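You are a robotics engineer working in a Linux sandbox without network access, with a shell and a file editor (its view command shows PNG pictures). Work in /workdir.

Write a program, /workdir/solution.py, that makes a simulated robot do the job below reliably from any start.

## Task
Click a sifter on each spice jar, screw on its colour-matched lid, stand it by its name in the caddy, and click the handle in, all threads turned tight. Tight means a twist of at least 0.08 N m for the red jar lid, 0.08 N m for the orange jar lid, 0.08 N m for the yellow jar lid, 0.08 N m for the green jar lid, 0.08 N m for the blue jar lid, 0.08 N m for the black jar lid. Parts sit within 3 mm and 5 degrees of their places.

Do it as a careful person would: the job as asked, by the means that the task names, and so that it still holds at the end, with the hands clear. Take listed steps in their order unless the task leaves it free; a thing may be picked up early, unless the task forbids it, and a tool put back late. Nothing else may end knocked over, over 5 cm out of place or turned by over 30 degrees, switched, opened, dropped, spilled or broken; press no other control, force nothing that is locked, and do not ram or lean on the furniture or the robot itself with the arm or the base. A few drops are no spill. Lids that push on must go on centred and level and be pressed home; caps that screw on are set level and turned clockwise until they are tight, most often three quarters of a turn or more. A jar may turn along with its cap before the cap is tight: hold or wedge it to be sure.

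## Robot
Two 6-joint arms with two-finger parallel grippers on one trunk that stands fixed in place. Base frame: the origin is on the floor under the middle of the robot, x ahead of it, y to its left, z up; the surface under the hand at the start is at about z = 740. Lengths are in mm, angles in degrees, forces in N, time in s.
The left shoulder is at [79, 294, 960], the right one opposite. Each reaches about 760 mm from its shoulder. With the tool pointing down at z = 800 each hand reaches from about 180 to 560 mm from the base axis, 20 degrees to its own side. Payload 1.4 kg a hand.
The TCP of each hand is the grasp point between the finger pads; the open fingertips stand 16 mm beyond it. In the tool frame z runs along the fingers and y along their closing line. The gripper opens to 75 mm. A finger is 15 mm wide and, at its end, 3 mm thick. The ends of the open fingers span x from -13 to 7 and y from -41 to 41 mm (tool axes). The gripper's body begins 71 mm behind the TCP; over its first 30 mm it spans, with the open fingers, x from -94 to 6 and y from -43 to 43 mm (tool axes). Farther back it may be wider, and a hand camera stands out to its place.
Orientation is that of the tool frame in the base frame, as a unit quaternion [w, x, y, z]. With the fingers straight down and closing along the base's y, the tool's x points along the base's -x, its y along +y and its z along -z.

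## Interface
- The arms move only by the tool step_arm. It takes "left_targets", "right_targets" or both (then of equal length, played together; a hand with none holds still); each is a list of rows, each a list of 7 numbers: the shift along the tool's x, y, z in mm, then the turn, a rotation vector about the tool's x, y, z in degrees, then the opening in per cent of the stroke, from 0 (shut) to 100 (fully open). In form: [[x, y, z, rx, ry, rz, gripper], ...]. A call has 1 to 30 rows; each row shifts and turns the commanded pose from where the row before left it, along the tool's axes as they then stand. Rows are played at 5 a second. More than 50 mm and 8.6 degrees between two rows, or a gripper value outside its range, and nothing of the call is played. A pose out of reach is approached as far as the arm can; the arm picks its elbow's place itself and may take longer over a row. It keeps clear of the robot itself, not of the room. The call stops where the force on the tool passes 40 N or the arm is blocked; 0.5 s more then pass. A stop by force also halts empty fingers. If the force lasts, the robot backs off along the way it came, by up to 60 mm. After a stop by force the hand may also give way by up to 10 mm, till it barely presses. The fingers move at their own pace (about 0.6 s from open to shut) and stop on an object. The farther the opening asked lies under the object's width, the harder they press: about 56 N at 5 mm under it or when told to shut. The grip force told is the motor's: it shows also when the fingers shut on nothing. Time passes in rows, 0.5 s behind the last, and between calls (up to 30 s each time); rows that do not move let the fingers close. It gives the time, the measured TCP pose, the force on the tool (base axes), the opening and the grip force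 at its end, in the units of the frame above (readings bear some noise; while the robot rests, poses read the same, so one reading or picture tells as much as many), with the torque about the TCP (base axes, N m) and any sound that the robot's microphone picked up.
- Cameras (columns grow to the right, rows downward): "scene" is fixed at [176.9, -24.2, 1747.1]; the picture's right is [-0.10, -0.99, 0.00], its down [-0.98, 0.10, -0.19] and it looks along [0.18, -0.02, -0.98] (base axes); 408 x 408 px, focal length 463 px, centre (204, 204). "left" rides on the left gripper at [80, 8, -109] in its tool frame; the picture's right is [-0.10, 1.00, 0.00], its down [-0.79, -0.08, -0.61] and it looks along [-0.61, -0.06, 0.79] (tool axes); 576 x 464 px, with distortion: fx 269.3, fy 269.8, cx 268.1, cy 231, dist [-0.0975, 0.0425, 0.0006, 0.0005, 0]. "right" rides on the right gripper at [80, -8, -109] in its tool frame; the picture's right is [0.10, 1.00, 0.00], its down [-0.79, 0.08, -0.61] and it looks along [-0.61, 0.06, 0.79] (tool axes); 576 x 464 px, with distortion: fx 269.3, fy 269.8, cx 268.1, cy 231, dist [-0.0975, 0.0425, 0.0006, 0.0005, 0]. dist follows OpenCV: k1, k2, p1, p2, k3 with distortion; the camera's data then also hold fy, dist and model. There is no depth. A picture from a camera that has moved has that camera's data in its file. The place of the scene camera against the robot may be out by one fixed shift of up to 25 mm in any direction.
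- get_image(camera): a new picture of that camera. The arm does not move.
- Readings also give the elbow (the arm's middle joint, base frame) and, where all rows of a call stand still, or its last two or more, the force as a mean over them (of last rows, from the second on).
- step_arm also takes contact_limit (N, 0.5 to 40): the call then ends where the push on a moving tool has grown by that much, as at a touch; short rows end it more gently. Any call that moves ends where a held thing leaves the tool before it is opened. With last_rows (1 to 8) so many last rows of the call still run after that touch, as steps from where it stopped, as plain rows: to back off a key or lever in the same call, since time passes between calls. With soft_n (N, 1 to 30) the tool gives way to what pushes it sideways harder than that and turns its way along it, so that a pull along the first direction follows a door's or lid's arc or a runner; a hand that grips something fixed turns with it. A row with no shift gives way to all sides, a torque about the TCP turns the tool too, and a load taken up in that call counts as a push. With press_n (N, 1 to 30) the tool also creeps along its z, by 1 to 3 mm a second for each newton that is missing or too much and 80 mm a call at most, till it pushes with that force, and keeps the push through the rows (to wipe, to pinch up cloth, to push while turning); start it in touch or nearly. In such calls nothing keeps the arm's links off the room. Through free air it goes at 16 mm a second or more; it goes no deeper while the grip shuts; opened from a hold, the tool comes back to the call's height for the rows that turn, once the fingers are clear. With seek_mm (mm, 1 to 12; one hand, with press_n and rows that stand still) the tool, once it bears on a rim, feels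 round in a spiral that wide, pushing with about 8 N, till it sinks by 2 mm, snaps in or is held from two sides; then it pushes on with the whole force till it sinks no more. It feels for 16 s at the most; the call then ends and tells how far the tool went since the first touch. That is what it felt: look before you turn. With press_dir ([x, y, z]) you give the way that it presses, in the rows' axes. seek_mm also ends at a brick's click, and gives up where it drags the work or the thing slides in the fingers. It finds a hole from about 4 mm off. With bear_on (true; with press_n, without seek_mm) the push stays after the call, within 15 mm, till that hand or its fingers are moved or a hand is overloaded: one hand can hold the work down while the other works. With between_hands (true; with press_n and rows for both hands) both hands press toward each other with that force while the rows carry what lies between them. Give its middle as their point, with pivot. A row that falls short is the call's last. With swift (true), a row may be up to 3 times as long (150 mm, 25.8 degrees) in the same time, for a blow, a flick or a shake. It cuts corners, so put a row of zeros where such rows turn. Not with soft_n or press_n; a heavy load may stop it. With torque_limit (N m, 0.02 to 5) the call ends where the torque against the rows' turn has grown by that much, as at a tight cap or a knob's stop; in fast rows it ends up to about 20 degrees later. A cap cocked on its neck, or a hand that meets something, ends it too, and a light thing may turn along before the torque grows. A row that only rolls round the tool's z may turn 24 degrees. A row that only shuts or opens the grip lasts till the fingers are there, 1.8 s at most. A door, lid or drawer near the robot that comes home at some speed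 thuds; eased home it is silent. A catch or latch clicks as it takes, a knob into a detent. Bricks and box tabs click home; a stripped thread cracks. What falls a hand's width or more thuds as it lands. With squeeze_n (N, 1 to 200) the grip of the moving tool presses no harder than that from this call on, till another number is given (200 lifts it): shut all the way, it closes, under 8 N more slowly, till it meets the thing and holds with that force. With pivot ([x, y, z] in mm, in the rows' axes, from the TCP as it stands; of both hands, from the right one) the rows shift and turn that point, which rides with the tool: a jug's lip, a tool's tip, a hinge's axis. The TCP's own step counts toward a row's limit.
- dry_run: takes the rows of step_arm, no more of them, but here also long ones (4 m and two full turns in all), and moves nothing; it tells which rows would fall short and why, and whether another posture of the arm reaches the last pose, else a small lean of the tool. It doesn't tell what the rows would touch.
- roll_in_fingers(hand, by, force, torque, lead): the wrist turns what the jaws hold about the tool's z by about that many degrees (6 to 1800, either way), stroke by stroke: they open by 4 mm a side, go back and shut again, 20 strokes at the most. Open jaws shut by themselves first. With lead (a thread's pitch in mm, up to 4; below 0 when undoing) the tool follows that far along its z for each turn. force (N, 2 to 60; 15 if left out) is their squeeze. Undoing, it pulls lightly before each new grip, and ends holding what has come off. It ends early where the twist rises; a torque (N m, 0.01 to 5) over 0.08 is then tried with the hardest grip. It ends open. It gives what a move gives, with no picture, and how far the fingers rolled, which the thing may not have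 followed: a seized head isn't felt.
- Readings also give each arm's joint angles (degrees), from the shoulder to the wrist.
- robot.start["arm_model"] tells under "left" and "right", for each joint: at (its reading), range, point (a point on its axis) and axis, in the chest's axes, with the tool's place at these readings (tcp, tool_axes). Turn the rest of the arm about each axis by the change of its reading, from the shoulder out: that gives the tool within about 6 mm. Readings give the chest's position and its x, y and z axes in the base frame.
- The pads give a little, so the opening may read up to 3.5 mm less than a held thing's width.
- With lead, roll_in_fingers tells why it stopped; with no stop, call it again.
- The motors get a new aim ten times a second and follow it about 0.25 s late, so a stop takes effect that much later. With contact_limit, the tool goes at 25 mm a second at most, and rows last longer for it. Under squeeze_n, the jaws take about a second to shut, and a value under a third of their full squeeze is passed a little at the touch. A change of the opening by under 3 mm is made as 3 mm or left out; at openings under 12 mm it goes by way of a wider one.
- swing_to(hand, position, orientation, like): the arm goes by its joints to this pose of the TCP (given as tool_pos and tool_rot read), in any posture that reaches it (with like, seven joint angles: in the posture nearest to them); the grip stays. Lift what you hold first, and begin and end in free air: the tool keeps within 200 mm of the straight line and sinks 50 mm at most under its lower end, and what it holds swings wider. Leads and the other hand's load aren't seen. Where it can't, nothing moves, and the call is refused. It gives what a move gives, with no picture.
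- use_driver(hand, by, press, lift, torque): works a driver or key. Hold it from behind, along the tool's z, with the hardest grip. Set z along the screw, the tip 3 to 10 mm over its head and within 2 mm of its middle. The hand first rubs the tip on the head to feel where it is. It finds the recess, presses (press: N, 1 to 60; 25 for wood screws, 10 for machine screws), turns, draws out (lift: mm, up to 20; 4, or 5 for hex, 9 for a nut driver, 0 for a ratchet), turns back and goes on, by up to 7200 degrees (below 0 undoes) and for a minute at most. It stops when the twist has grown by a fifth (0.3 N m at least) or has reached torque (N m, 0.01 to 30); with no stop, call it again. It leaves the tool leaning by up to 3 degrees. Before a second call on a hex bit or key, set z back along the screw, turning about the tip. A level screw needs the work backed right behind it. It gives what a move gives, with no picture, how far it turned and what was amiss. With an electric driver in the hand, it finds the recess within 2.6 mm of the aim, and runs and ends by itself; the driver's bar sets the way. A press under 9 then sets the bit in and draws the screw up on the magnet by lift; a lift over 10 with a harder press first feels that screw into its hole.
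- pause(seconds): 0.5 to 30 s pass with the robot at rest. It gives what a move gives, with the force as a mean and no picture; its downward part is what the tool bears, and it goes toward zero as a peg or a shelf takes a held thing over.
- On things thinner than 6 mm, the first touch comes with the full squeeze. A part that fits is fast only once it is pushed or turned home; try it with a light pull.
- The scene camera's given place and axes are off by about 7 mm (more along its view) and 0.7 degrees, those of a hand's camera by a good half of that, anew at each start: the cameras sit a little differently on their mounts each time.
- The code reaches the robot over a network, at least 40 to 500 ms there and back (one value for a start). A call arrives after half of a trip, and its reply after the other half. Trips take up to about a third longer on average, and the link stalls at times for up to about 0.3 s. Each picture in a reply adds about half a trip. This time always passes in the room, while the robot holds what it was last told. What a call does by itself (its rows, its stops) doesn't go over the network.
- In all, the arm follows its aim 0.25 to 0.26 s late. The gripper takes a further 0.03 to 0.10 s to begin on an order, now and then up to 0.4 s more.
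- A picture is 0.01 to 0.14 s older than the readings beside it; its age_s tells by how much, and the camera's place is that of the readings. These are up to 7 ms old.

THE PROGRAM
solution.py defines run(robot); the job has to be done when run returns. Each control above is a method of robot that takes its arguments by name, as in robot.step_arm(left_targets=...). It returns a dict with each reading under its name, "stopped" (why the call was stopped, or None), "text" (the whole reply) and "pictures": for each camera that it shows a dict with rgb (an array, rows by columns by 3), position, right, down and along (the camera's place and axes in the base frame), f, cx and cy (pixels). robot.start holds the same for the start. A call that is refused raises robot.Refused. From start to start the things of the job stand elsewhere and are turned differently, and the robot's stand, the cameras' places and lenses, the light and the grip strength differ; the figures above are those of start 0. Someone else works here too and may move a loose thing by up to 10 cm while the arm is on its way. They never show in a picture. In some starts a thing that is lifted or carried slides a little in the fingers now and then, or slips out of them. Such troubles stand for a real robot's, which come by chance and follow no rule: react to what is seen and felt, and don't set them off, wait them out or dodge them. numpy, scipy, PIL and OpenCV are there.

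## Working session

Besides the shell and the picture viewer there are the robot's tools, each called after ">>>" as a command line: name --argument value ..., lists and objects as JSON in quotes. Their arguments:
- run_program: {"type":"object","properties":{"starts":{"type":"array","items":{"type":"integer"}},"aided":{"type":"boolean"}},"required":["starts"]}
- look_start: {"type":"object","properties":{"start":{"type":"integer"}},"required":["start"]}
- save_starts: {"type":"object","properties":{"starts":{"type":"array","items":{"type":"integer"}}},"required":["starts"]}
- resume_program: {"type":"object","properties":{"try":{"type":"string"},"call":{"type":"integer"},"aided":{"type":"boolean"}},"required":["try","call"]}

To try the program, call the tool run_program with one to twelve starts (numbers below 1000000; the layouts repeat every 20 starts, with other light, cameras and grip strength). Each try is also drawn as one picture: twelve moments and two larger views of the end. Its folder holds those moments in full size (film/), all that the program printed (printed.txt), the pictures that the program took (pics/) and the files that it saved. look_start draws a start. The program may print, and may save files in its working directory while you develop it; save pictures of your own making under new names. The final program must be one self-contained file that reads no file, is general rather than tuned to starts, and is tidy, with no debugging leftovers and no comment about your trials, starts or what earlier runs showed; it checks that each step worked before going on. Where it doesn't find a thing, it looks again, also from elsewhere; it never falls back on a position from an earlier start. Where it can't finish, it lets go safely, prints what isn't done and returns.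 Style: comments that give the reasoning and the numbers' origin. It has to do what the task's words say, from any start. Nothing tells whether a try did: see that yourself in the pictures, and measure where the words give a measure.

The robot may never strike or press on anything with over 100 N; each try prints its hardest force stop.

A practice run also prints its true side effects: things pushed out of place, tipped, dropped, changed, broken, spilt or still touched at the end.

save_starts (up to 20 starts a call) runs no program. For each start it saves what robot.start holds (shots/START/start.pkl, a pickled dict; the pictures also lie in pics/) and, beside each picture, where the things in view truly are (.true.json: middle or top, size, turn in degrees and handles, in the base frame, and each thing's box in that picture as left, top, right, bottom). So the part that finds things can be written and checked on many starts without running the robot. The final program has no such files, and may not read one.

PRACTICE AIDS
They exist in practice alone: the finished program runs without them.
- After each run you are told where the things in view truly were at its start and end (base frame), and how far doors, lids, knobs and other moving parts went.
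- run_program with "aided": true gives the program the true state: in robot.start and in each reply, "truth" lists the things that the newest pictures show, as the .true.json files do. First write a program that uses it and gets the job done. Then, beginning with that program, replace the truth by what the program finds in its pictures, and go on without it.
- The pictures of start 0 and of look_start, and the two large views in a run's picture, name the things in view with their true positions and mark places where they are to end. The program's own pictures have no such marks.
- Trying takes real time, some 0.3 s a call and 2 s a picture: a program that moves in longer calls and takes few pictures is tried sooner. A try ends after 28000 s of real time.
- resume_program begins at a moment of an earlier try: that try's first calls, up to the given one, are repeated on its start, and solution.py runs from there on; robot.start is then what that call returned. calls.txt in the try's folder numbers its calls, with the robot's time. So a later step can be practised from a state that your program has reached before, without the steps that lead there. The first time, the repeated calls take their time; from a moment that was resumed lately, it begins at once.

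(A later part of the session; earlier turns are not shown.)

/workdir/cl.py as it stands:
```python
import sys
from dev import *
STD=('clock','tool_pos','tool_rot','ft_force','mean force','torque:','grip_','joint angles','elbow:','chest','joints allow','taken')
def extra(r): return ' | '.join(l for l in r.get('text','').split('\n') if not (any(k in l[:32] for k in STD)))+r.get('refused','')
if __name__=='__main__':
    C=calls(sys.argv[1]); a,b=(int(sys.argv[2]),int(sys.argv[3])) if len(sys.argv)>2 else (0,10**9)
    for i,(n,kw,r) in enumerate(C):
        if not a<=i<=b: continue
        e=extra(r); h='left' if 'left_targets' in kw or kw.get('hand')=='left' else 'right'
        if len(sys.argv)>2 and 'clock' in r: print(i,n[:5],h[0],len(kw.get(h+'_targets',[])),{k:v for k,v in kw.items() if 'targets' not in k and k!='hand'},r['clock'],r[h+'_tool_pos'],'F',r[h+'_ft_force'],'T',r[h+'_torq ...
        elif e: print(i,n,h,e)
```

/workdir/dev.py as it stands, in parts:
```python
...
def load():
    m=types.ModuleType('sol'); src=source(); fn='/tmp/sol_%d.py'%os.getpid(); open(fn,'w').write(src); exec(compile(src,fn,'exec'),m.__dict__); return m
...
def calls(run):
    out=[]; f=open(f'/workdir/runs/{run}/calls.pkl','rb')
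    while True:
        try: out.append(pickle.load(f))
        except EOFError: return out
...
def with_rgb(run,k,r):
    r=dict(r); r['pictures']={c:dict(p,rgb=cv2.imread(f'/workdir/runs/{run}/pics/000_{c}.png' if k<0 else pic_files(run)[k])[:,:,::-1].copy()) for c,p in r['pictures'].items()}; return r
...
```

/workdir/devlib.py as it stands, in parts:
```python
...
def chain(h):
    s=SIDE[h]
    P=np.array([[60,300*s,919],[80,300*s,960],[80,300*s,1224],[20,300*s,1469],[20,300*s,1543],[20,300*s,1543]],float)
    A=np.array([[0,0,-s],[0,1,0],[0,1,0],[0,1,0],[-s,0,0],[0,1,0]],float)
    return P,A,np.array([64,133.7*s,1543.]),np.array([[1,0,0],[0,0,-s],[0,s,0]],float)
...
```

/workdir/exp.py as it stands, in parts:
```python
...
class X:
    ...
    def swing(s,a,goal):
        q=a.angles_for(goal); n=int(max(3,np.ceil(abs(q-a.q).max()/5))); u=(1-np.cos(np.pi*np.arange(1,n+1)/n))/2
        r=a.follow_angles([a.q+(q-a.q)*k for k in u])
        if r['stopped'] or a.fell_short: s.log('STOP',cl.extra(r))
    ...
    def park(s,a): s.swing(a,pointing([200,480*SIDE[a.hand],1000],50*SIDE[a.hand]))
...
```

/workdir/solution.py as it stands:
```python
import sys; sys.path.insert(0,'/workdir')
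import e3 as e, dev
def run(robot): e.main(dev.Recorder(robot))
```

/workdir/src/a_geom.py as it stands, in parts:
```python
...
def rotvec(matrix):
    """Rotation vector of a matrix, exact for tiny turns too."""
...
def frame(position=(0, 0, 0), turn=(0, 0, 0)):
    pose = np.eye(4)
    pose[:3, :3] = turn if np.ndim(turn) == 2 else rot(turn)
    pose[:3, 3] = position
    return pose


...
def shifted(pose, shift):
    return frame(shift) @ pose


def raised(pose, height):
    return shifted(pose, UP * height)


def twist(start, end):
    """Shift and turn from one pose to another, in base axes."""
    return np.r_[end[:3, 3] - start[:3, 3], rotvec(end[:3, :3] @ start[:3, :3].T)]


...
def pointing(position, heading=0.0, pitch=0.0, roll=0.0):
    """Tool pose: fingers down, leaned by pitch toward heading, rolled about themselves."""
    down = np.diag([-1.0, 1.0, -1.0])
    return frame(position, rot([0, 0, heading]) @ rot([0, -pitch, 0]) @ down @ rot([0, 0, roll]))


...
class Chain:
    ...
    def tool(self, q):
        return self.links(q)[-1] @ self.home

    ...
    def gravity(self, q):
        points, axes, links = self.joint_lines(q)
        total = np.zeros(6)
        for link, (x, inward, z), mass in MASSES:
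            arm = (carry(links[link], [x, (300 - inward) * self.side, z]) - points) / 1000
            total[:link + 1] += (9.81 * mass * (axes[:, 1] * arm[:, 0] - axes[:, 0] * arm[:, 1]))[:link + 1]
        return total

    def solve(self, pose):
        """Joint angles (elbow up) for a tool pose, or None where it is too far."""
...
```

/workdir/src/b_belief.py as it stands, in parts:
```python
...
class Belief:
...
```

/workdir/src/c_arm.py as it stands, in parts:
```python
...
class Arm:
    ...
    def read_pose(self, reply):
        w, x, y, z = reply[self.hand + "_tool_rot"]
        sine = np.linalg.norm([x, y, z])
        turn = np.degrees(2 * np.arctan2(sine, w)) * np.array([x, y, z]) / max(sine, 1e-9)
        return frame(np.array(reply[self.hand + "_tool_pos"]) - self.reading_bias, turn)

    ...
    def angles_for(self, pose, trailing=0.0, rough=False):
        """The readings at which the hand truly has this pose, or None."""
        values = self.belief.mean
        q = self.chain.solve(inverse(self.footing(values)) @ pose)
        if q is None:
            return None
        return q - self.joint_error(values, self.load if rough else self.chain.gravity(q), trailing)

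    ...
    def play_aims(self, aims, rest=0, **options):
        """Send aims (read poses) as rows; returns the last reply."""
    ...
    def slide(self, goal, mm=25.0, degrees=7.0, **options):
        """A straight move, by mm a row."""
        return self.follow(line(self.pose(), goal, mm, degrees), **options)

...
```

View /workdir/v/a.png

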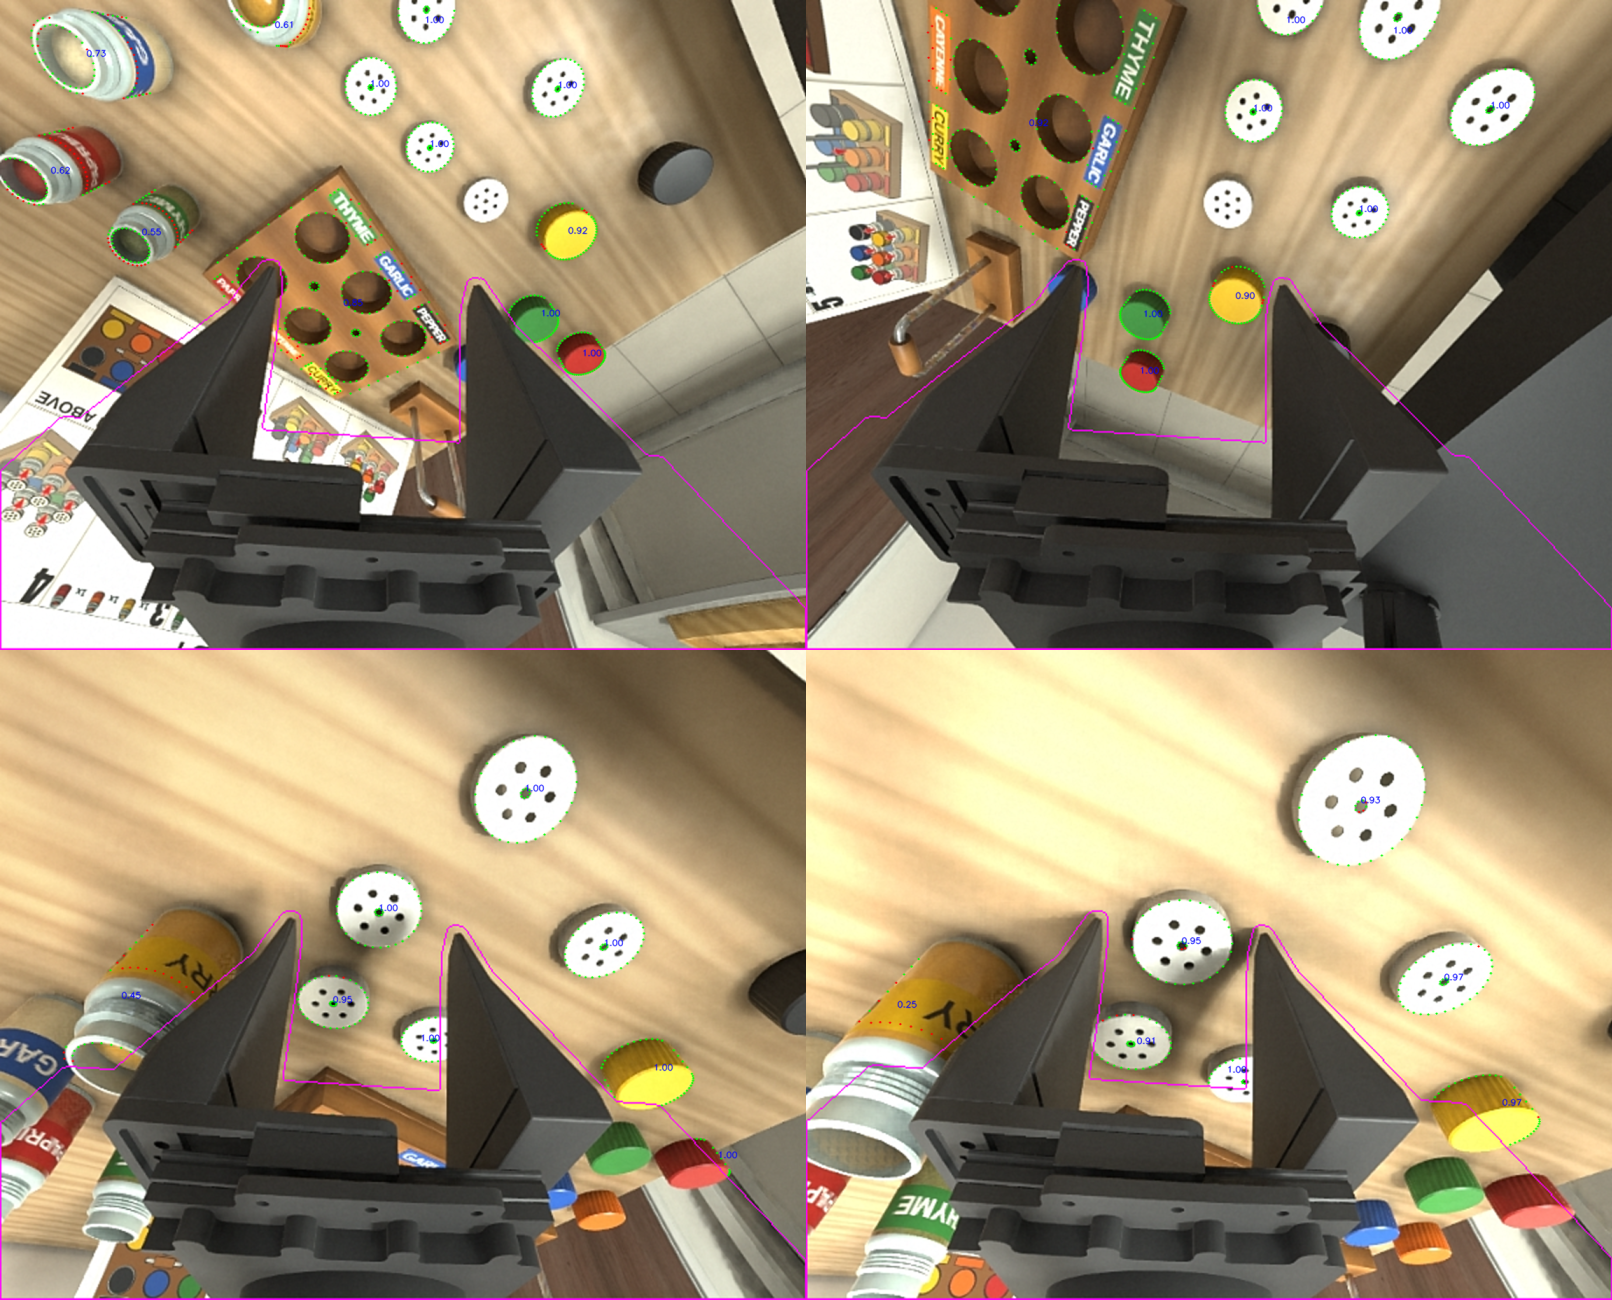

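```bash
cd /workdir && grep "J [0-9]" runs/006_start0/log.txt; cat > jl.py <<'E'
import sys
from dev import *
S=load()
def track(run,h):
    C=calls(run); ch=S.Chain(h)
    class R: start=with_rgb(run,-1,C[0][2])
    a=S.Arm(R,h,S.Belief()); aim=a.aim.copy(); out=[]; t=0
    for i,(n,kw,r) in enumerate(C):
        if n!='step_arm' or 'clock' not in r: continue
        path=[]
        for row in kw.get(h+'_targets',[]): aim=aim@S.frame(row[:3],row[3:6]); path.append(ch.solve(aim))
        q=ch.solve(a.read_pose(r)); out.append((i,r['clock'],path,ch.solve(aim),q,r))
    return out
if __name__=='__main__':
    qp=None
    for i,t,path,aim,q,r in track(sys.argv[1],sys.argv[2]):
        if qp is not None and int(sys.argv[3])<=i<=int(sys.argv[4]): print(i,t,len(path),'daim',aim-ap,'dq',q-qp,'aim-q',aim-q)
        qp,ap=q,aim
E
python jl.py 009_start0 right 2 30; python jl.py 007_start0 right 10 27
```

```text
[53] J 1 start 0.5 0.20>0.12 0.35>0.16 0.50>0.27 0.65>0.28 0.80>0.41 0.95>0.55 1.10>0.58 1.25>0.75 1.40>0.87 1.00>0.79 0.85>0.67 0.70>0.56 0.55>0.52 0.40>0.43 0.25>0.28 0.10>0.20 -0.05>-0.09 -0.20>-0.18 -0.35>-0.35 -0.50>-0.43
[73] J 2 start 8.82 0.20>-0.05 0.35>-0.05 0.50>0.01 0.65>0.06 0.80>0.11 0.95>0.04 1.10>0.06 1.25>0.32 1.40>0.31 1.00>0.31 0.85>0.30 0.70>0.31 0.55>0.28 0.40>0.22 0.25>0.27 0.10>0.22 -0.05>0.22 -0.20>0.11 -0.35>0.05 -0.50>-0.06
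[93] J 3 start -13.92 0.20>-0.10 0.35>-0.03 0.50>0.05 0.65>0.13 0.80>0.29 0.95>0.38 1.10>0.47 1.25>0.50 1.40>0.58 1.00>0.67 0.85>0.64 0.70>0.64 0.55>0.61 0.40>0.53 0.25>0.40 0.10>0.42 -0.05>0.12 -0.20>0.08 -0.35>0.05 -0.50>-0.07
[113] J 4 start 3.92 0.20>-0.08 0.35>-0.06 0.50>0.31 0.65>0.19 0.80>0.40 0.95>0.32 1.10>1.08 1.25>0.94 1.40>1.01 1.00>1.01 0.85>0.92 0.70>0.72 0.55>0.74 0.40>0.84 0.25>0.76 0.10>0.78 -0.05>0.41 -0.20>0.39 -0.35>0.39 -0.50>0.39
[133] J 5 start -0.73 0.20>0.00 0.35>0.00 0.50>0.64 0.65>0.57 0.80>0.64 0.95>0.98 1.10>0.99 1.25>0.89 1.40>1.14 1.00>1.14 0.85>1.08 0.70>1.08 0.55>1.05 0.40>1.02 0.25>1.02 0.10>1.05 -0.05>1.05 -0.20>1.05 -0.35>0.36 -0.50>0.42
2 6.3 9 daim [ -4.01  32.37 -35.01   3.18   0.47 -40.83] dq [ -3.73  31.51 -34.2    2.69   0.24 -40.23] aim-q [-0.29  0.95 -0.9   0.6   0.2  -0.62]
4 10.3 13 daim [ 20.8  -19.05  37.47 -33.82  11.29 -42.37] dq [ 20.35 -17.14  35.95 -32.53  11.16 -42.47] aim-q [ 0.16 -0.96  0.62 -0.69  0.34 -0.52]
6 16.2 23 daim [-36.72  -3.13   6.58 -13.26 -26.16  78.85] dq [-36.32  -3.35   6.99 -13.8  -25.16  77.93] aim-q [-0.24 -0.75  0.21 -0.15 -0.66  0.4 ]
8 19.4 10 daim [ 21.17   1.85  -2.14  31.27  28.67 -13.33] dq [ 20.55   0.33  -1.04  30.34  27.29 -12.81] aim-q [ 0.39  0.77 -0.89  0.77  0.72 -0.12]
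10 21.5 4 daim [ -3.24  -3.87  15.41 -19.01 -15.29  -5.89] dq [ -2.8   -2.42  14.11 -17.77 -14.24  -5.93] aim-q [-0.05 -0.68  0.41 -0.46 -0.33 -0.08]
11 23.0 4 daim [  0.64   9.87   7.52 -16.16  -0.12   1.03] dq [  0.38   8.49   7.93 -16.79   0.07   0.61] aim-q [ 0.2   0.71 -0.01  0.17 -0.52  0.35]
13 25.0 4 daim [ 0.23  5.07  1.36 -6.44 -0.08  0.14] dq [ 0.21  5.07  1.02 -5.94  0.05  0.35] aim-q [ 0.22  0.71  0.32 -0.33 -0.65  0.14]
15 26.6 2 daim [ 0.03  0.46 -0.02 -0.63 -0.14 -0.79] dq [-0.02  0.71  0.23 -0.64 -0.42 -0.74] aim-q [ 0.27  0.46  0.07 -0.33 -0.36  0.09]
16 27.7 2 daim [ 0.04 -1.42 -1.07 -0.    1.07  0.46] dq [ 0.03 -0.03 -0.9   0.11  0.43  0.15] aim-q [ 0.28 -0.94 -0.1  -0.44  0.27  0.4 ]
17 29.6 1 daim [0. 0. 0. 0. 0. 0.] dq [-0.02 -0.44 -0.04 -0.45 -0.03 -0.01] aim-q [ 0.3  -0.5  -0.06  0.01  0.3   0.41]
18 31.4 5 daim [ -0.6  -13.94  -9.74  23.72   0.    -0.63] dq [ -0.28 -13.73  -9.28  23.22   0.14  -0.03] aim-q [-0.03 -0.71 -0.53  0.51  0.15 -0.18]
19 32.9 4 daim [-15.98   4.15  -3.68   1.1   -0.89 -16.03] dq [-15.95   2.92  -3.84   1.23  -0.29 -15.72] aim-q [-0.06  0.52 -0.37  0.38 -0.44 -0.48]
21 35.3 5 daim [ 0.    2.01  4.15 -7.   -0.3   0.  ] dq [-0.15  2.06  3.07 -5.91 -0.42 -0.24] aim-q [ 0.08  0.47  0.71 -0.71 -0.32 -0.24]
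23 38.4 9 daim [ 0.    1.05  1.65 -2.6  -0.08  0.  ] dq [ 0.07  0.95  1.97 -2.92  0.    0.07] aim-q [ 0.01  0.57  0.39 -0.38 -0.4  -0.31]
24 40.4 6 daim [ 0.03  0.66  0.23 -0.82  0.61  0.29] dq [ 0.07 -0.02  0.12 -0.16  0.25  0.06] aim-q [-0.02  1.25  0.5  -1.04 -0.04 -0.09]
25 42.3 6 daim [ 0.    1.53  0.93 -1.66  0.28 -0.07] dq [-0.01  0.22 -0.11 -0.   -0.03 -0.12] aim-q [-0.01  2.56  1.54 -2.7   0.26 -0.03]
26 44.2 6 daim [ 0.    1.31  0.8  -1.42  0.23 -0.06] dq [-0.03  0.22  0.16 -0.48  0.02 -0.03] aim-q [ 0.02  3.65  2.19 -3.64  0.47 -0.07]
27 45.7 4 daim [ 0.   -4.   -2.43  4.31 -0.71  0.17] dq [ 0.1  -0.22 -0.21  0.51 -0.13  0.1 ] aim-q [-0.08 -0.13 -0.03  0.16 -0.1   0.01]
28 46.8 1 daim [0. 0. 0. 0. 0. 0.] dq [-0.01  0.02 -0.03  0.01 -0.   -0.01] aim-q [-0.07 -0.15 -0.01  0.15 -0.1   0.01]
29 47.9 2 daim [-0.05 -5.2  -6.45 10.93  0.   -0.31] dq [-0.12 -4.68 -5.62 10.29 -0.   -0.01] aim-q [ 0.   -0.68 -0.84  0.78 -0.1  -0.29]
10 21.5 4 daim [ -3.15  -3.85  15.36 -19.2  -15.24  -5.89] dq [ -2.62  -3.19  14.98 -19.03 -13.98  -5.94] aim-q [-0.3  -0.08 -0.18  0.11 -0.58 -0.5 ]
11 23.0 4 daim [ -0.03   9.86   7.36 -16.01  -0.2    0.  ] dq [ -0.24   9.23   6.65 -15.42  -0.37  -0.24] aim-q [-0.09  0.54  0.54 -0.48 -0.41 -0.26]
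13 25.2 5 daim [ 0.59  5.05  1.46 -6.59  0.82  1.09] dq [ 0.38  4.98  1.64 -6.88  0.27  0.38] aim-q [ 0.12  0.6   0.35 -0.19  0.14  0.45]
15 26.8 2 daim [ 0.18  0.46  0.05 -0.59  0.    0.1 ] dq [ 0.11  0.39  0.08 -0.47  0.    0.11] aim-q [ 0.19  0.67  0.32 -0.31  0.13  0.44]
16 28.7 1 daim [0. 0. 0. 0. 0. 0.] dq [ 0.07  0.17 -0.01 -0.16  0.    0.19] aim-q [ 0.12  0.51  0.32 -0.14  0.13  0.25]
17 30.4 5 daim [ -0.48 -14.87  -9.94  24.04   0.    -0.91] dq [ -0.39 -13.61  -9.27  23.65  -0.03  -0.4 ] aim-q [ 0.02 -0.76 -0.35  0.25  0.16 -0.26]
18 31.9 4 daim [-15.68   3.84  -3.67   0.96   0.27 -15.68] dq [-15.62   2.51  -3.57   0.84   0.19 -15.51] aim-q [-0.04  0.57 -0.44  0.37  0.24 -0.44]
20 34.1 4 daim [-0.    2.86  2.39 -4.6  -0.73 -0.  ] dq [-0.05  2.84  1.58 -3.89 -0.24 -0.16] aim-q [ 0.01  0.59  0.36 -0.35 -0.25 -0.28]
22 36.0 3 daim [ 0.    0.75  0.52 -1.06  0.62  0.  ] dq [ 0.05  0.65  0.28 -0.91  0.11 -0.06] aim-q [-0.05  0.69  0.6  -0.5   0.25 -0.22]
23 37.1 2 daim [ 0.29  0.08  0.19 -0.15  0.    0.  ] dq [ 0.18 -0.12  0.67 -0.55  0.   -0.05] aim-q [ 0.07  0.89  0.13 -0.1   0.25 -0.17]
24 38.2 2 daim [ 0.07  0.17 -0.99  0.93  0.    0.69] dq [ 0.03  0.29 -0.27  0.45  0.01  0.02] aim-q [ 0.11  0.77 -0.6   0.38  0.24  0.49]
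26 40.4 4 daim [-0.22  0.7   1.11 -1.81 -0.52 -0.86] dq [-0.06  0.61  0.33 -1.41 -0.01 -0.05] aim-q [-0.05  0.86  0.18 -0.02 -0.27 -0.31]
27 41.7 3 daim [-0.    0.43  0.39 -0.8   0.   -0.  ] dq [ 0.1   0.35  0.11 -0.35 -0.02  0.1 ] aim-q [-0.15  0.94  0.45 -0.47 -0.24 -0.41]
```

```bash
cd /workdir && cat > e4.py <<'E'
from exp import *
def main(robot):
    x=X(robot); main.x=x; x.park(x.L); a=x.R; rng=np.random.default_rng(1); a.learn_friction=lambda *k:None; D=[]
    for i in range(10):
        r=rng.uniform(260,600); hd=rng.uniform(-10,50); pit=np.interp(r,[400,600],[0,42])
        g=pointing(a.chain.foot*[1,1,0]+[r*np.cos(np.radians(hd)),r*np.sin(np.radians(hd)),905],hd,pit,0)
        x.swing(a,raised(g,40)); rec={}
        def note(k): rec[k]=(a.chain.solve(a.aim),a.q.copy())
        note('swing'); a.slide(raised(g,8),mm=8); note('down8'); a.play_aims([],rest=3); note('rest'); a.slide(g,mm=2); note('down2'); a.play_aims([],rest=3); note('rest2')
        q=a.angles_for(shifted(g,rng.normal(0,1.5,3)))
        A=np.array([.3,.8,.7,.6,.6,.6])*[1,1,1,-1,1,1]
        a.play_aims([a.chain.tool(q+A*k*(-1)**n) for n,k in enumerate(np.repeat(np.linspace(2.4,.6,10),1))]+[a.chain.tool(q)]); note('dither1')
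        q=a.angles_for(shifted(g,rng.normal(0,1.5,3)))
        a.play_aims([a.chain.tool(q+A*k*(-1)**(n//2)) for n,k in enumerate(np.linspace(1.8,.5,16))]+[a.chain.tool(q)]); note('dither2')
        D.append(rec)
    pickle.dump(D,open('D.pkl','wb'))
E
sed -i 's/import e3/import e4/' solution.py
```

```text
(no output)
```

>>> run_program --starts '[0,1,2,3]' --aided true

```text
start 0: the program ran to its end; ended at 155 s after 71 calls; force stops 0; side effects: none; picture: runs/010_start0/film.png
truly, at the start (base frame, mm): spice caddy middle [507.0, -5.0, 755.0], turned 75.0 degrees; paprika jar middle [531.0, -250.0, 780.0], turned -115.0 degrees; cayenne jar middle [397.0, -361.0, 780.0], turned -12.0 degrees; curry jar middle [343.0, -175.0, 780.0], turned 26.0 degrees; thyme jar middle [531.0, -175.0, 780.0], turned -115.0 degrees; garlic jar middle [438.0, -244.0, 780.0], turned -80.0 degrees; pepper jar middle [593.0, -334.0, 780.0], turned -76.0 degrees; sifter middle [343.0, -101.0, 745.0], turned -4.0 degrees; red jar lid middle [382.0, 246.0, 751.0], turned 167.0 degrees; sifter middle [283.0, -103.0, 745.0], turned -78.0 degrees; orange jar lid middle [492.0, 251.0, 751.0], turned 24.0 degrees; sifter middle [214.0, -76.0, 745.0], turned -71.0 degrees; yellow jar lid middle [312.0, 104.0, 751.0], turned 27.0 degrees; sifter middle [344.0, -38.0, 745.0], turned -86.0 degrees; green jar lid middle [390.0, 163.0, 751.0], turned 0.0 degrees; sifter middle [251.0, 3.0, 745.0], turned -86.0 degrees
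truly, at the end (base frame, mm): spice caddy middle [507.0, -5.0, 755.0], turned 75.0 degrees; paprika jar middle [531.0, -250.0, 780.0], turned -115.0 degrees; curry jar middle [343.0, -175.0, 780.0], turned 26.0 degrees; thyme jar middle [531.0, -175.0, 780.0], turned -115.0 degrees; garlic jar middle [438.0, -244.0, 780.0], turned -80.0 degrees; pepper jar middle [593.0, -334.0, 780.0], turned -76.0 degrees; sifter middle [343.0, -101.0, 745.0], turned -4.0 degrees; red jar lid middle [382.0, 246.0, 751.0], turned 167.0 degrees; sifter middle [283.0, -103.0, 745.0], turned -78.0 degrees; orange jar lid middle [492.0, 251.0, 751.0], turned 24.0 degrees; sifter middle [214.0, -76.0, 745.0], turned -71.0 degrees; yellow jar lid middle [312.0, 104.0, 751.0], turned 27.0 degrees; sifter middle [344.0, -38.0, 745.0], turned -86.0 degrees; green jar lid middle [390.0, 163.0, 751.0], turned 0.0 degrees; sifter middle [251.0, 3.0, 745.0], turned -86.0 degrees; blue jar lid middle [472.0, 165.0, 751.0], turned -40.0 degrees

start 1: the program ran to its end; ended at 150 s after 71 calls; force stops 0; side effects: none; picture: runs/010_start1/film.png
truly, at the start (base frame, mm): spice caddy middle [555.0, 46.0, 755.0], turned -24.0 degrees; paprika jar middle [678.0, -122.0, 780.0], turned -86.0 degrees; cayenne jar middle [444.0, -298.0, 780.0], turned 21.0 degrees; curry jar middle [415.0, -134.0, 780.0], turned 52.0 degrees; thyme jar middle [592.0, -132.0, 780.0], turned -116.0 degrees; garlic jar middle [496.0, -174.0, 780.0], turned -97.0 degrees; pepper jar middle [596.0, -268.0, 780.0], turned -66.0 degrees; sifter middle [249.0, -71.0, 745.0], turned -66.0 degrees; red jar lid middle [426.0, 281.0, 751.0], turned 131.0 degrees; sifter middle [261.0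, 16.0, 745.0], turned -78.0 degrees; orange jar lid middle [576.0, 262.0, 751.0], turned -99.0 degrees; sifter middle [284.0, 99.0, 745.0], turned -108.0 degrees; yellow jar lid middle [289.0, 178.0, 751.0], turned 50.0 degrees; sifter middle [339.0, -114.0, 745.0], turned -71.0 degrees; green jar lid middle [370.0, 193.0, 751.0], turned -65.0 degrees; sifter middle [348.0, 12.0, 745.0], turned -78.0 degrees
truly, at the end (base frame, mm): spice caddy middle [555.0, 46.0, 755.0], turned -24.0 degrees; paprika jar middle [678.0, -122.0, 780.0], turned -86.0 degrees; cayenne jar middle [444.0, -298.0, 780.0], turned 21.0 degrees; curry jar middle [415.0, -134.0, 780.0], turned 52.0 degrees; thyme jar middle [592.0, -132.0, 780.0], turned -116.0 degrees; garlic jar middle [496.0, -174.0, 780.0], turned -97.0 degrees; pepper jar middle [596.0, -268.0, 780.0], turned -66.0 degrees; sifter middle [249.0, -71.0, 745.0], turned -66.0 degrees; red jar lid middle [426.0, 281.0, 751.0], turned 131.0 degrees; sifter middle [261.0, 16.0, 745.0], turned -78.0 degrees; orange jar lid middle [576.0, 262.0, 751.0], turned -99.0 degrees; sifter middle [284.0, 99.0, 745.0], turned -108.0 degrees; yellow jar lid middle [289.0, 178.0, 751.0], turned 50.0 degrees; sifter middle [339.0, -114.0, 745.0], turned -71.0 degrees; green jar lid middle [370.0, 193.0, 751.0], turned -65.0 degrees; sifter middle [348.0, 12.0, 745.0], turned -78.0 degrees

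start 2: the program ran to its end; ended at 154 s after 71 calls; force stops 0; side effects: none; picture: runs/010_start2/film.png
truly, at the start (base frame, mm): spice caddy middle [496.0, 36.0, 755.0], turned -90.0 degrees; paprika jar middle [646.0, -143.0, 780.0], turned -99.0 degrees; cayenne jar middle [452.0, -288.0, 780.0], turned -131.0 degrees; curry jar middle [488.0, -115.0, 780.0], turned -141.0 degrees; thyme jar middle [642.0, -34.0, 780.0], turned 61.0 degrees; garlic jar middle [347.0, -176.0, 780.0], turned 142.0 degrees; pepper jar middle [488.0, -208.0, 780.0], turned 86.0 degrees; sifter middle [307.0, -85.0, 745.0], turned -93.0 degrees; red jar lid middle [426.0, 286.0, 751.0], turned -88.0 degrees; sifter middle [232.0, -14.0, 745.0], turned -89.0 degrees; orange jar lid middle [538.0, 283.0, 751.0], turned -86.0 degrees; sifter middle [270.0, 91.0, 745.0], turned -86.0 degrees; yellow jar lid middle [272.0, 164.0, 751.0], turned -44.0 degrees; sifter middle [371.0, -46.0, 745.0], turned -51.0 degrees; green jar lid middle [357.0, 213.0, 751.0], turned -23.0 degrees; sifter middle [353.0, 62.0, 745.0], turned -153.0 degrees
truly, at the end (base frame, mm): spice caddy middle [496.0, 36.0, 755.0], turned -90.0 degrees; paprika jar middle [646.0, -143.0, 780.0], turned -99.0 degrees; cayenne jar middle [452.0, -288.0, 780.0], turned -131.0 degrees; curry jar middle [488.0, -115.0, 780.0], turned -141.0 degrees; thyme jar middle [642.0, -34.0, 780.0], turned 61.0 degrees; garlic jar middle [347.0, -176.0, 780.0], turned 142.0 degrees; pepper jar middle [488.0, -208.0, 780.0], turned 86.0 degrees; sifter middle [307.0, -85.0, 745.0], turned -93.0 degrees; red jar lid middle [426.0, 286.0, 751.0], turned -88.0 degrees; sifter middle [232.0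, -14.0, 745.0], turned -89.0 degrees; orange jar lid middle [538.0, 283.0, 751.0], turned -86.0 degrees; sifter middle [270.0, 91.0, 745.0], turned -86.0 degrees; yellow jar lid middle [272.0, 164.0, 751.0], turned -44.0 degrees; sifter middle [371.0, -46.0, 745.0], turned -51.0 degrees; green jar lid middle [357.0, 213.0, 751.0], turned -23.0 degrees; sifter middle [353.0, 62.0, 745.0], turned -153.0 degrees

start 3: the program ran to its end; ended at 144 s after 71 calls; force stops 0; side effects: none; picture: runs/010_start3/film.png
truly, at the start (base frame, mm): spice caddy middle [492.0, -59.0, 755.0], turned -91.0 degrees; paprika jar middle [531.0, -300.0, 780.0], turned -115.0 degrees; cayenne jar middle [364.0, -317.0, 780.0], turned 148.0 degrees; curry jar middle [434.0, -221.0, 780.0], turned -63.0 degrees; thyme jar middle [617.0, -234.0, 780.0], turned 27.0 degrees; garlic jar middle [534.0, -212.0, 780.0], turned -71.0 degrees; pepper jar middle [442.0, -332.0, 780.0], turned -60.0 degrees; sifter middle [210.0, -189.0, 745.0], turned -83.0 degrees; red jar lid middle [381.0, 197.0, 751.0], turned 96.0 degrees; sifter middle [233.0, -101.0, 745.0], turned -90.0 degrees; orange jar lid middle [470.0, 169.0, 751.0], turned -95.0 degrees; sifter middle [192.0, 29.0, 745.0], turned -96.0 degrees; yellow jar lid middle [248.0, 93.0, 751.0], turned -162.0 degrees; sifter middle [349.0, -181.0, 745.0], turned -21.0 degrees; green jar lid middle [366.0, 44.0, 751.0], turned -91.0 degrees; sifter middle [309.0, -96.0, 745.0], turned 61.0 degrees
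truly, at the end (base frame, mm): spice caddy middle [492.0, -59.0, 755.0], turned -91.0 degrees; paprika jar middle [531.0, -300.0, 780.0], turned -115.0 degrees; cayenne jar middle [364.0, -317.0, 780.0], turned 148.0 degrees; curry jar middle [434.0, -221.0, 780.0], turned -63.0 degrees; thyme jar middle [617.0, -234.0, 780.0], turned 27.0 degrees; garlic jar middle [534.0, -212.0, 780.0], turned -71.0 degrees; pepper jar middle [442.0, -332.0, 780.0], turned -60.0 degrees; sifter middle [210.0, -189.0, 745.0], turned -83.0 degrees; red jar lid middle [381.0, 197.0, 751.0], turned 96.0 degrees; sifter middle [233.0, -101.0, 745.0], turned -90.0 degrees; orange jar lid middle [470.0, 169.0, 751.0], turned -95.0 degrees; sifter middle [192.0, 29.0, 745.0], turned -96.0 degrees; yellow jar lid middle [248.0, 93.0, 751.0], turned -162.0 degrees; sifter middle [349.0, -181.0, 745.0], turned -21.0 degrees; green jar lid middle [366.0, 44.0, 751.0], turned -91.0 degrees; sifter middle [309.0, -96.0, 745.0], turned 61.0 degrees
```

```bash
cd /workdir; ls -la --time-style=full-iso runs/*/D.pkl; cat > /tmp/t.py <<'E'
import sys; sys.path.insert(0,'/workdir')
from exp import *
ch=Chain('right')
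for f in sorted(glob.glob('runs/*/D.pkl')):
    D=pickle.load(open(f,'rb')); print(f)
    prev=None
    for k in D[0]:
        E=np.array([d[k][0]-d[k][1] for d in D]); T=[]
        for d in D:
            t=twist(ch.tool(d[k][0]),ch.tool(d[k][1])); h=np.radians(d[k][1][0]); T.append([t[0]*np.cos(h)+t[1]*np.sin(h),-t[0]*np.sin(h)+t[1]*np.cos(h),t[2]])
        T=np.array(T); print(' %8s'%k,'mean',E.mean(0),'abs',abs(E).mean(0),'sd',E.std(0),'cart',T.mean(0),T.std(0))
E
python /tmp/t.py
```

```text
-rw-r--r-- 1 agent agent 11407 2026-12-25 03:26:35.008688656 +0000 runs/010_start0/D.pkl
-rw-r--r-- 1 agent agent 11407 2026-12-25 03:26:30.306088026 +0000 runs/010_start1/D.pkl
-rw-r--r-- 1 agent agent 11407 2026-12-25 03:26:33.608694919 +0000 runs/010_start2/D.pkl
-rw-r--r-- 1 agent agent 11407 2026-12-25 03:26:24.500937300 +0000 runs/010_start3/D.pkl
runs/010_start0/D.pkl
    swing mean [ 0.05  0.34 -0.99  0.71  0.01 -0.13] abs [0.19 0.93 1.02 0.76 0.18 0.23] sd [0.22 0.9  0.62 0.47 0.19 0.21] cart [-0.44 -0.33 -1.72] [2.39 2.06 6.04]
    down8 mean [ 0.08  0.1   0.2  -0.15  0.04  0.07] abs [0.19 0.71 0.27 0.23 0.3  0.3 ] sd [0.2  0.73 0.23 0.22 0.31 0.31] cart [ 0.37 -0.6   1.22] [1.08 1.88 5.99]
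     rest mean [ 0.07  0.11  0.14 -0.1   0.05  0.06] abs [0.17 0.68 0.28 0.23 0.31 0.29] sd [0.2  0.7  0.28 0.27 0.31 0.31] cart [ 0.34 -0.49  1.04] [1.05 1.76 5.93]
    down2 mean [ 0.06  0.12  0.37 -0.32  0.11  0.16] abs [0.16 0.65 0.37 0.33 0.31 0.27] sd [0.17 0.65 0.32 0.28 0.31 0.24] cart [ 0.48 -0.39  2.48] [0.83 1.21 4.61]
    rest2 mean [ 0.07  0.15  0.3  -0.27  0.12  0.13] abs [0.14 0.66 0.31 0.29 0.3  0.24] sd [0.14 0.65 0.33 0.29 0.3  0.23] cart [ 0.41 -0.32  2.36] [0.8  0.99 4.69]
  dither1 mean [ 0.03 -0.03 -0.32  0.26  0.03  0.  ] abs [0.05 0.13 0.33 0.26 0.11 0.12] sd [0.06 0.16 0.26 0.17 0.12 0.13] cart [-0.35 -0.18 -1.66] [0.62 0.55 1.72]
  dither2 mean [ 0.03 -0.03 -0.31  0.25  0.11  0.12] abs [0.06 0.12 0.35 0.31 0.12 0.12] sd [0.07 0.14 0.25 0.26 0.09 0.09] cart [-0.4   0.04 -1.5 ] [0.58 0.62 1.56]
runs/010_start1/D.pkl
    swing mean [ 0.03  0.25 -0.9   0.66 -0.17 -0.06] abs [0.35 0.74 0.95 0.69 0.18 0.28] sd [0.37 0.75 0.65 0.43 0.14 0.33] cart [-0.33 -0.65 -2.02] [2.3  3.08 4.83]
    down8 mean [ 0.04  0.19 -0.07  0.04 -0.18  0.2 ] abs [0.29 0.79 0.34 0.34 0.4  0.35] sd [0.3  0.82 0.45 0.4  0.37 0.33] cart [ 0.05 -0.96  1.12] [0.78 2.06 5.38]
     rest mean [ 0.04  0.21 -0.18  0.11 -0.19  0.19] abs [0.28 0.79 0.41 0.36 0.41 0.34] sd [0.29 0.83 0.54 0.43 0.37 0.32] cart [-0.14 -0.92  0.76] [0.81 2.   5.18]
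    down2 mean [-0.05  0.57 -0.06 -0.04 -0.24  0.03] abs [0.26 0.81 0.26 0.26 0.37 0.35] sd [0.26 0.64 0.35 0.3  0.31 0.38] cart [ 0.18 -0.25  4.1 ] [0.79 1.55 4.46]
    rest2 mean [-0.03  0.53 -0.05 -0.06 -0.22  0.03] abs [0.23 0.8  0.26 0.24 0.36 0.33] sd [0.24 0.65 0.34 0.26 0.3  0.36] cart [ 0.13 -0.33  3.95] [0.76 1.42 4.48]
  dither1 mean [-0.06 -0.02 -0.47  0.37 -0.07 -0.08] abs [0.11 0.19 0.48 0.37 0.11 0.13] sd [0.12 0.21 0.39 0.22 0.12 0.14] cart [-0.55  0.23 -2.27] [0.95 0.8  1.14]
  dither2 mean [-0.07  0.04 -0.51  0.32 -0.06  0.01] abs [0.08 0.14 0.51 0.37 0.11 0.09] sd [0.07 0.16 0.25 0.29 0.14 0.11] cart [-0.93  0.44 -1.89] [0.77 0.67 1.58]
runs/010_start2/D.pkl
    swing mean [ 0.05 -0.04 -0.56  0.48  0.   -0.11] abs [0.32 0.91 0.88 0.48 0.23 0.28] sd [0.37 0.99 0.89 0.42 0.29 0.3 ] cart [ 0.16 -0.44 -2.72] [2.62 3.06 7.21]
    down8 mean [ 0.07 -0.52  0.36 -0.23  0.   -0.19] abs [0.25 0.79 0.37 0.32 0.31 0.3 ] sd [0.27 0.66 0.29 0.29 0.32 0.25] cart [ 0.26 -0.56 -2.82] [1.05 1.95 5.57]
     rest mean [ 0.07 -0.54  0.33 -0.23  0.01 -0.2 ] abs [0.25 0.82 0.34 0.33 0.3  0.29] sd [0.26 0.68 0.31 0.29 0.32 0.24] cart [ 0.11 -0.53 -3.07] [1.06 1.89 5.74]
    down2 mean [ 0.02 -0.34  0.45 -0.34  0.07 -0.01] abs [0.2  0.74 0.45 0.37 0.34 0.29] sd [0.23 0.7  0.26 0.25 0.35 0.32] cart [ 0.31 -0.06 -1.26] [1.17 2.   5.79]
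    rest2 mean [ 0.01 -0.35  0.44 -0.35  0.08 -0.01] abs [0.18 0.72 0.44 0.37 0.34 0.31] sd [0.22 0.68 0.27 0.24 0.35 0.33] cart [ 0.22  0.03 -1.32] [1.11 1.91 5.79]
  dither1 mean [ 0.05 -0.31 -0.19  0.2   0.04  0.04] abs [0.09 0.31 0.21 0.22 0.09 0.12] sd [0.11 0.19 0.21 0.22 0.11 0.14] cart [-0.35 -0.3  -3.17] [0.99 0.87 1.48]
  dither2 mean [ 0.03 -0.29 -0.07  0.14 -0.02  0.08] abs [0.07 0.29 0.23 0.25 0.16 0.11] sd [0.08 0.13 0.28 0.28 0.17 0.09] cart [-0.   -0.38 -2.46] [0.65 0.47 1.39]
runs/010_start3/D.pkl
    swing mean [ 0.04  0.1  -0.91  0.69 -0.06 -0.15] abs [0.33 0.7  0.91 0.76 0.12 0.23] sd [0.38 0.77 0.83 0.62 0.13 0.22] cart [-0.35 -0.47 -3.08] [1.63 3.07 6.46]
    down8 mean [ 0.07 -0.24  0.25 -0.4   0.09 -0.14] abs [0.28 0.81 0.31 0.4  0.22 0.3 ] sd [0.3  0.8  0.35 0.27 0.25 0.3 ] cart [-0.75 -0.17 -1.16] [0.76 2.15 5.81]
     rest mean [ 0.07 -0.24  0.24 -0.4   0.11 -0.14] abs [0.27 0.78 0.29 0.4  0.23 0.3 ] sd [0.29 0.77 0.31 0.24 0.25 0.3 ] cart [-0.79 -0.15 -1.18] [0.77 2.1  5.89]
    down2 mean [ 0.07 -0.13  0.35 -0.48  0.06 -0.14] abs [0.21 0.65 0.42 0.5  0.29 0.35] sd [0.23 0.67 0.33 0.29 0.32 0.34] cart [-0.53 -0.28  0.2 ] [1.43 1.48 5.81]
    rest2 mean [ 0.08 -0.13  0.33 -0.47  0.06 -0.13] abs [0.21 0.68 0.35 0.47 0.31 0.33] sd [0.23 0.69 0.27 0.24 0.33 0.33] cart [-0.53 -0.41  0.16] [1.34 1.39 5.76]
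  dither1 mean [ 0.07 -0.19 -0.01  0.03 -0.04 -0.05] abs [0.09 0.2  0.31 0.14 0.1  0.13] sd [0.1  0.23 0.41 0.18 0.11 0.17] cart [-0.08 -0.63 -1.59] [1.13 1.02 2.06]
  dither2 mean [ 0.09 -0.21 -0.33  0.23  0.01  0.08] abs [0.11 0.22 0.33 0.27 0.1  0.12] sd [0.1  0.22 0.27 0.22 0.11 0.13] cart [-0.74 -0.73 -3.15] [0.91 0.71 2.73]
```

```bash
cd /workdir && cat > /tmp/t.py <<'E'
import sys; sys.path.insert(0,'/workdir')
from exp import *
from scipy.optimize import least_squares
ch=Chain('right')
for f in sorted(glob.glob('runs/010*/D.pkl')):
    D=pickle.load(open(f,'rb')); st=calls(f.split('/')[1])[0][2]
    w,*v=st['right_tool_rot']; v=np.array(v); R0=rot(np.degrees(2*np.arctan2(np.linalg.norm(v),w))*v/np.linalg.norm(v)); p0=np.array(st['right_tool_pos'])
    P=[d[k] for d in D for k in ('dither1','dither2')]
    def res(z,mode):
        T=frame(p0+z[:3],z[3:6])@frame(-p0) if mode&1 else np.eye(4)
        return np.concatenate([(ch.solve(T@ch.tool(a))-q+(mode&2)/2*z[6:]*ch.gravity(q)*GIVE)/[.1,.15,.25,.2,.12,.12] for a,q in P]+[z[:3]/5,z[3:6]/1,z[6:]/.1])
    print(f,'start dev',rotvec(np.diag([-1,1,-1.])@R0.T))
    for mode in (0,1,2,3):
        r=least_squares(res,np.zeros(12),args=(mode,)); print('  ',mode,'%.0f'%(2*r.cost),r.x[:6],r.x[6:]*100,(r.fun[:-12].reshape(-1,6)*[.1,.15,.25,.2,.12,.12]).std(0))
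E
python /tmp/t.py; python - <<'E'
import jl
for i,t,path,aim,q,r in jl.track('010_start1','right')[1:23]: print(i,len(path),'q',q.round(1),'read-q',(jl.np.delete(r['right_joint angles'],2)-q),'aim-q',aim-q)
E
```

```text
runs/010_start0/D.pkl start dev [-0.69 -0.11 -0.23]
   0 195 [0. 0. 0. 0. 0. 0.] [0. 0. 0. 0. 0. 0.] [0.07 0.15 0.25 0.22 0.12 0.13]
   1 116 [ 0.02 -0.35 -1.14  0.04  0.02  0.04] [0. 0. 0. 0. 0. 0.] [0.07 0.14 0.25 0.22 0.12 0.13]
   2 129 [0. 0. 0. 0. 0. 0.] [ 0.    0.25  7.65 -7.65 -1.99  0.  ] [0.07 0.15 0.24 0.21 0.12 0.13]
   3 108 [ 0.37 -0.2  -0.29  0.1  -0.11  0.04] [-0.    0.25  7.8  -4.8  -0.84  0.  ] [0.07 0.15 0.25 0.2  0.11 0.12]
runs/010_start1/D.pkl start dev [ 0.92 -0.23  0.34]
   0 321 [0. 0. 0. 0. 0. 0.] [0. 0. 0. 0. 0. 0.] [0.1  0.19 0.32 0.26 0.13 0.13]
   1 164 [-0.56  0.   -1.12 -0.11  0.08  0.03] [0. 0. 0. 0. 0. 0.] [0.1  0.18 0.31 0.25 0.14 0.13]
   2 186 [0. 0. 0. 0. 0. 0.] [ 0.   -0.24 11.88 -9.97  0.14  0.  ] [0.1  0.19 0.31 0.25 0.13 0.13]
   3 158 [-0.56  0.03 -0.44 -0.08  0.01  0.03] [-0.    1.1   2.76 -4.28 -0.77  0.  ] [0.1  0.19 0.31 0.23 0.13 0.13]
runs/010_start2/D.pkl start dev [ 0.11  0.34 -0.34]
   0 251 [0. 0. 0. 0. 0. 0.] [0. 0. 0. 0. 0. 0.] [0.09 0.16 0.25 0.25 0.15 0.12]
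   1 134 [ 0.35 -0.35 -2.09 -0.1   0.19  0.04] [0. 0. 0. 0. 0. 0.] [0.09 0.15 0.24 0.26 0.14 0.11]
   2 156 [0. 0. 0. 0. 0. 0.] [ 0.    3.61  3.03 -4.75 -1.9   0.  ] [0.09 0.17 0.25 0.26 0.15 0.12]
   3 132 [ 0.62 -0.24 -1.63 -0.06  0.12  0.04] [ 0.    0.05  4.3  -2.36 -0.95  0.  ] [0.08 0.15 0.24 0.25 0.14 0.11]
runs/010_start3/D.pkl start dev [-0.46 -0.11 -0.23]
   0 260 [0. 0. 0. 0. 0. 0.] [0. 0. 0. 0. 0. 0.] [0.1  0.23 0.38 0.23 0.11 0.16]
   1 194 [ 0.38 -0.43 -1.57 -0.1   0.14 -0.05] [0. 0. 0. 0. 0. 0.] [0.1  0.22 0.37 0.22 0.12 0.17]
   2 206 [0. 0. 0. 0. 0. 0.] [ 0.    2.42  4.19 -4.26 -0.44  0.  ] [0.1  0.23 0.38 0.22 0.11 0.16]
   3 188 [ 0.11 -0.53 -0.43 -0.04  0.01 -0.05] [-0.    2.71  0.79 -1.81 -0.73  0.  ] [0.1  0.23 0.37 0.21 0.11 0.16]
2 18 q [46.7 42.2 53.5 76.8 89.1 -0.3] read-q [ 0.1   0.02 -0.01 -0.11  0.1   0.15] aim-q [ 0.35  0.73 -0.48  0.1  -0.05  0.53]
3 5 q [46.8 41.4 62.1 69.  89.4 -0.1] read-q [ 0.06  0.09 -0.1   0.03  0.03  0.03] aim-q [ 0.38 -0.37  0.29 -0.48  0.33  0.58]
4 3 q [46.8 41.4 62.2 68.9 89.4 -0.1] read-q [ 0.05  0.07  0.02 -0.07  0.03  0.02] aim-q [ 0.37 -0.4   0.22 -0.38  0.33  0.57]
5 5 q [46.9 41.4 64.  67.1 89.7 -0.2] read-q [ 0.05  0.06 -0.06 -0.01  0.06  0.16] aim-q [ 0.25  0.85  0.18 -0.42  0.11  0.58]
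6 3 q [47.  41.4 64.  67.1 89.7 -0.1] read-q [ 0.04  0.08 -0.12  0.02  0.06  0.15] aim-q [ 0.24  0.86  0.13 -0.38  0.11  0.57]
7 11 q [46.7 41.2 64.6 66.5 89.4 -0.2] read-q [ 0.07  0.11 -0.02 -0.06  0.05  0.05] aim-q [-0.06  0.18 -0.73  0.66 -0.08 -0.04]
8 17 q [46.9 41.7 63.6 67.5 89.4 -0.4] read-q [ 0.04 -0.05  0.08 -0.17  0.03  0.07] aim-q [-0.11 -0.01 -0.08 -0.27  0.01  0.17]
9 16 q [-8.3 43.4 52.9 74.2 90.7  0.5] read-q [ 0.02 -0.13  0.31 -0.21 -0.03  0.12] aim-q [-0.21  0.16 -0.73  0.37 -0.25 -0.06]
10 4 q [-8.5 42.4 61.7 66.3 90.1 -0.1] read-q [ 0.06 -0.08  0.34 -0.19  0.01  0.06] aim-q [-0.21 -0.7   0.   -0.18 -0.4  -0.34]
11 3 q [-8.5 42.4 61.7 66.2 90.1 -0.1] read-q [ 0.06 -0.06  0.27 -0.15  0.01  0.06] aim-q [-0.21 -0.67 -0.07 -0.13 -0.4  -0.34]
12 3 q [-8.5 42.  63.4 64.4 90.  -0.1] read-q [0.09 0.04 0.06 0.05 0.06 0.09] aim-q [-0.17 -0.26 -0.01 -0.04 -0.37 -0.44]
13 3 q [-8.5 42.1 63.3 64.5 90.  -0.1] read-q [ 0.1  -0.08  0.24 -0.12  0.06  0.1 ] aim-q [-0.16 -0.37  0.17 -0.21 -0.38 -0.42]
14 11 q [-8.3 42.1 63.5 64.4 90.1 -0. ] read-q [ 0.1  -0.05  0.21 -0.15  0.02  0.12] aim-q [ 0.08  0.15 -0.27  0.04  0.06  0.13]
15 17 q [-8.4 42.1 63.2 64.7 90.  -0. ] read-q [ 0.11 -0.11  0.33 -0.22  0.05  0.01] aim-q [ 0.    0.15 -0.35  0.1   0.15 -0.08]
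16 8 q [13.8 17.7 92.5 69.7 89.5 -0.8] read-q [ 0.07  0.07  0.02 -0.04 -0.04  0.06] aim-q [ 0.49 -0.64  0.27  0.73 -0.09  0.3 ]
17 4 q [14.  18.6 98.7 62.6 89.6 -0.2] read-q [ 0.07  0.05  0.09 -0.17  0.04  0.12] aim-q [ 0.44  0.91 -0.14  0.14  0.53  0.67]
18 3 q [14.  18.5 98.7 62.6 89.6 -0.2] read-q [ 0.15  0.06  0.07 -0.17  0.04  0.1 ] aim-q [ 0.42  0.93 -0.16  0.15  0.53  0.65]
19 4 q [14.  19.3 99.9 60.8 89.7  0. ] read-q [ 0.15  0.04 -0.04 -0.07  0.04  0.06] aim-q [ 0.43  0.63 -0.06  0.22  0.42  0.43]
20 3 q [14.1 19.5 99.9 60.8 89.7  0.1] read-q [ 0.08  0.02  0.11 -0.13 -0.04  0.09] aim-q [ 0.36  0.41 -0.02  0.16  0.34  0.36]
21 11 q [ 14.4  19.  100.   61.2  90.    0.2] read-q [ 0.07 -0.03  0.09 -0.09  0.03  0.12] aim-q [-0.31 -0.   -0.27  0.14 -0.17 -0.25]
22 17 q [14.5 19.2 99.4 61.7 89.8  0.3] read-q [ 0.12 -0.03  0.08 -0.07  0.06  0.16] aim-q [-0.03 -0.02 -0.29  0.08 -0.04 -0.08]
23 12 q [33.3 48.2 50.1 41.8 89.3 -0. ] read-q [ 0.04  0.11 -0.1   0.07 -0.01  0.  ] aim-q [ 0.33  0.98 -1.08 -0.13 -0.06 -0.21]
```

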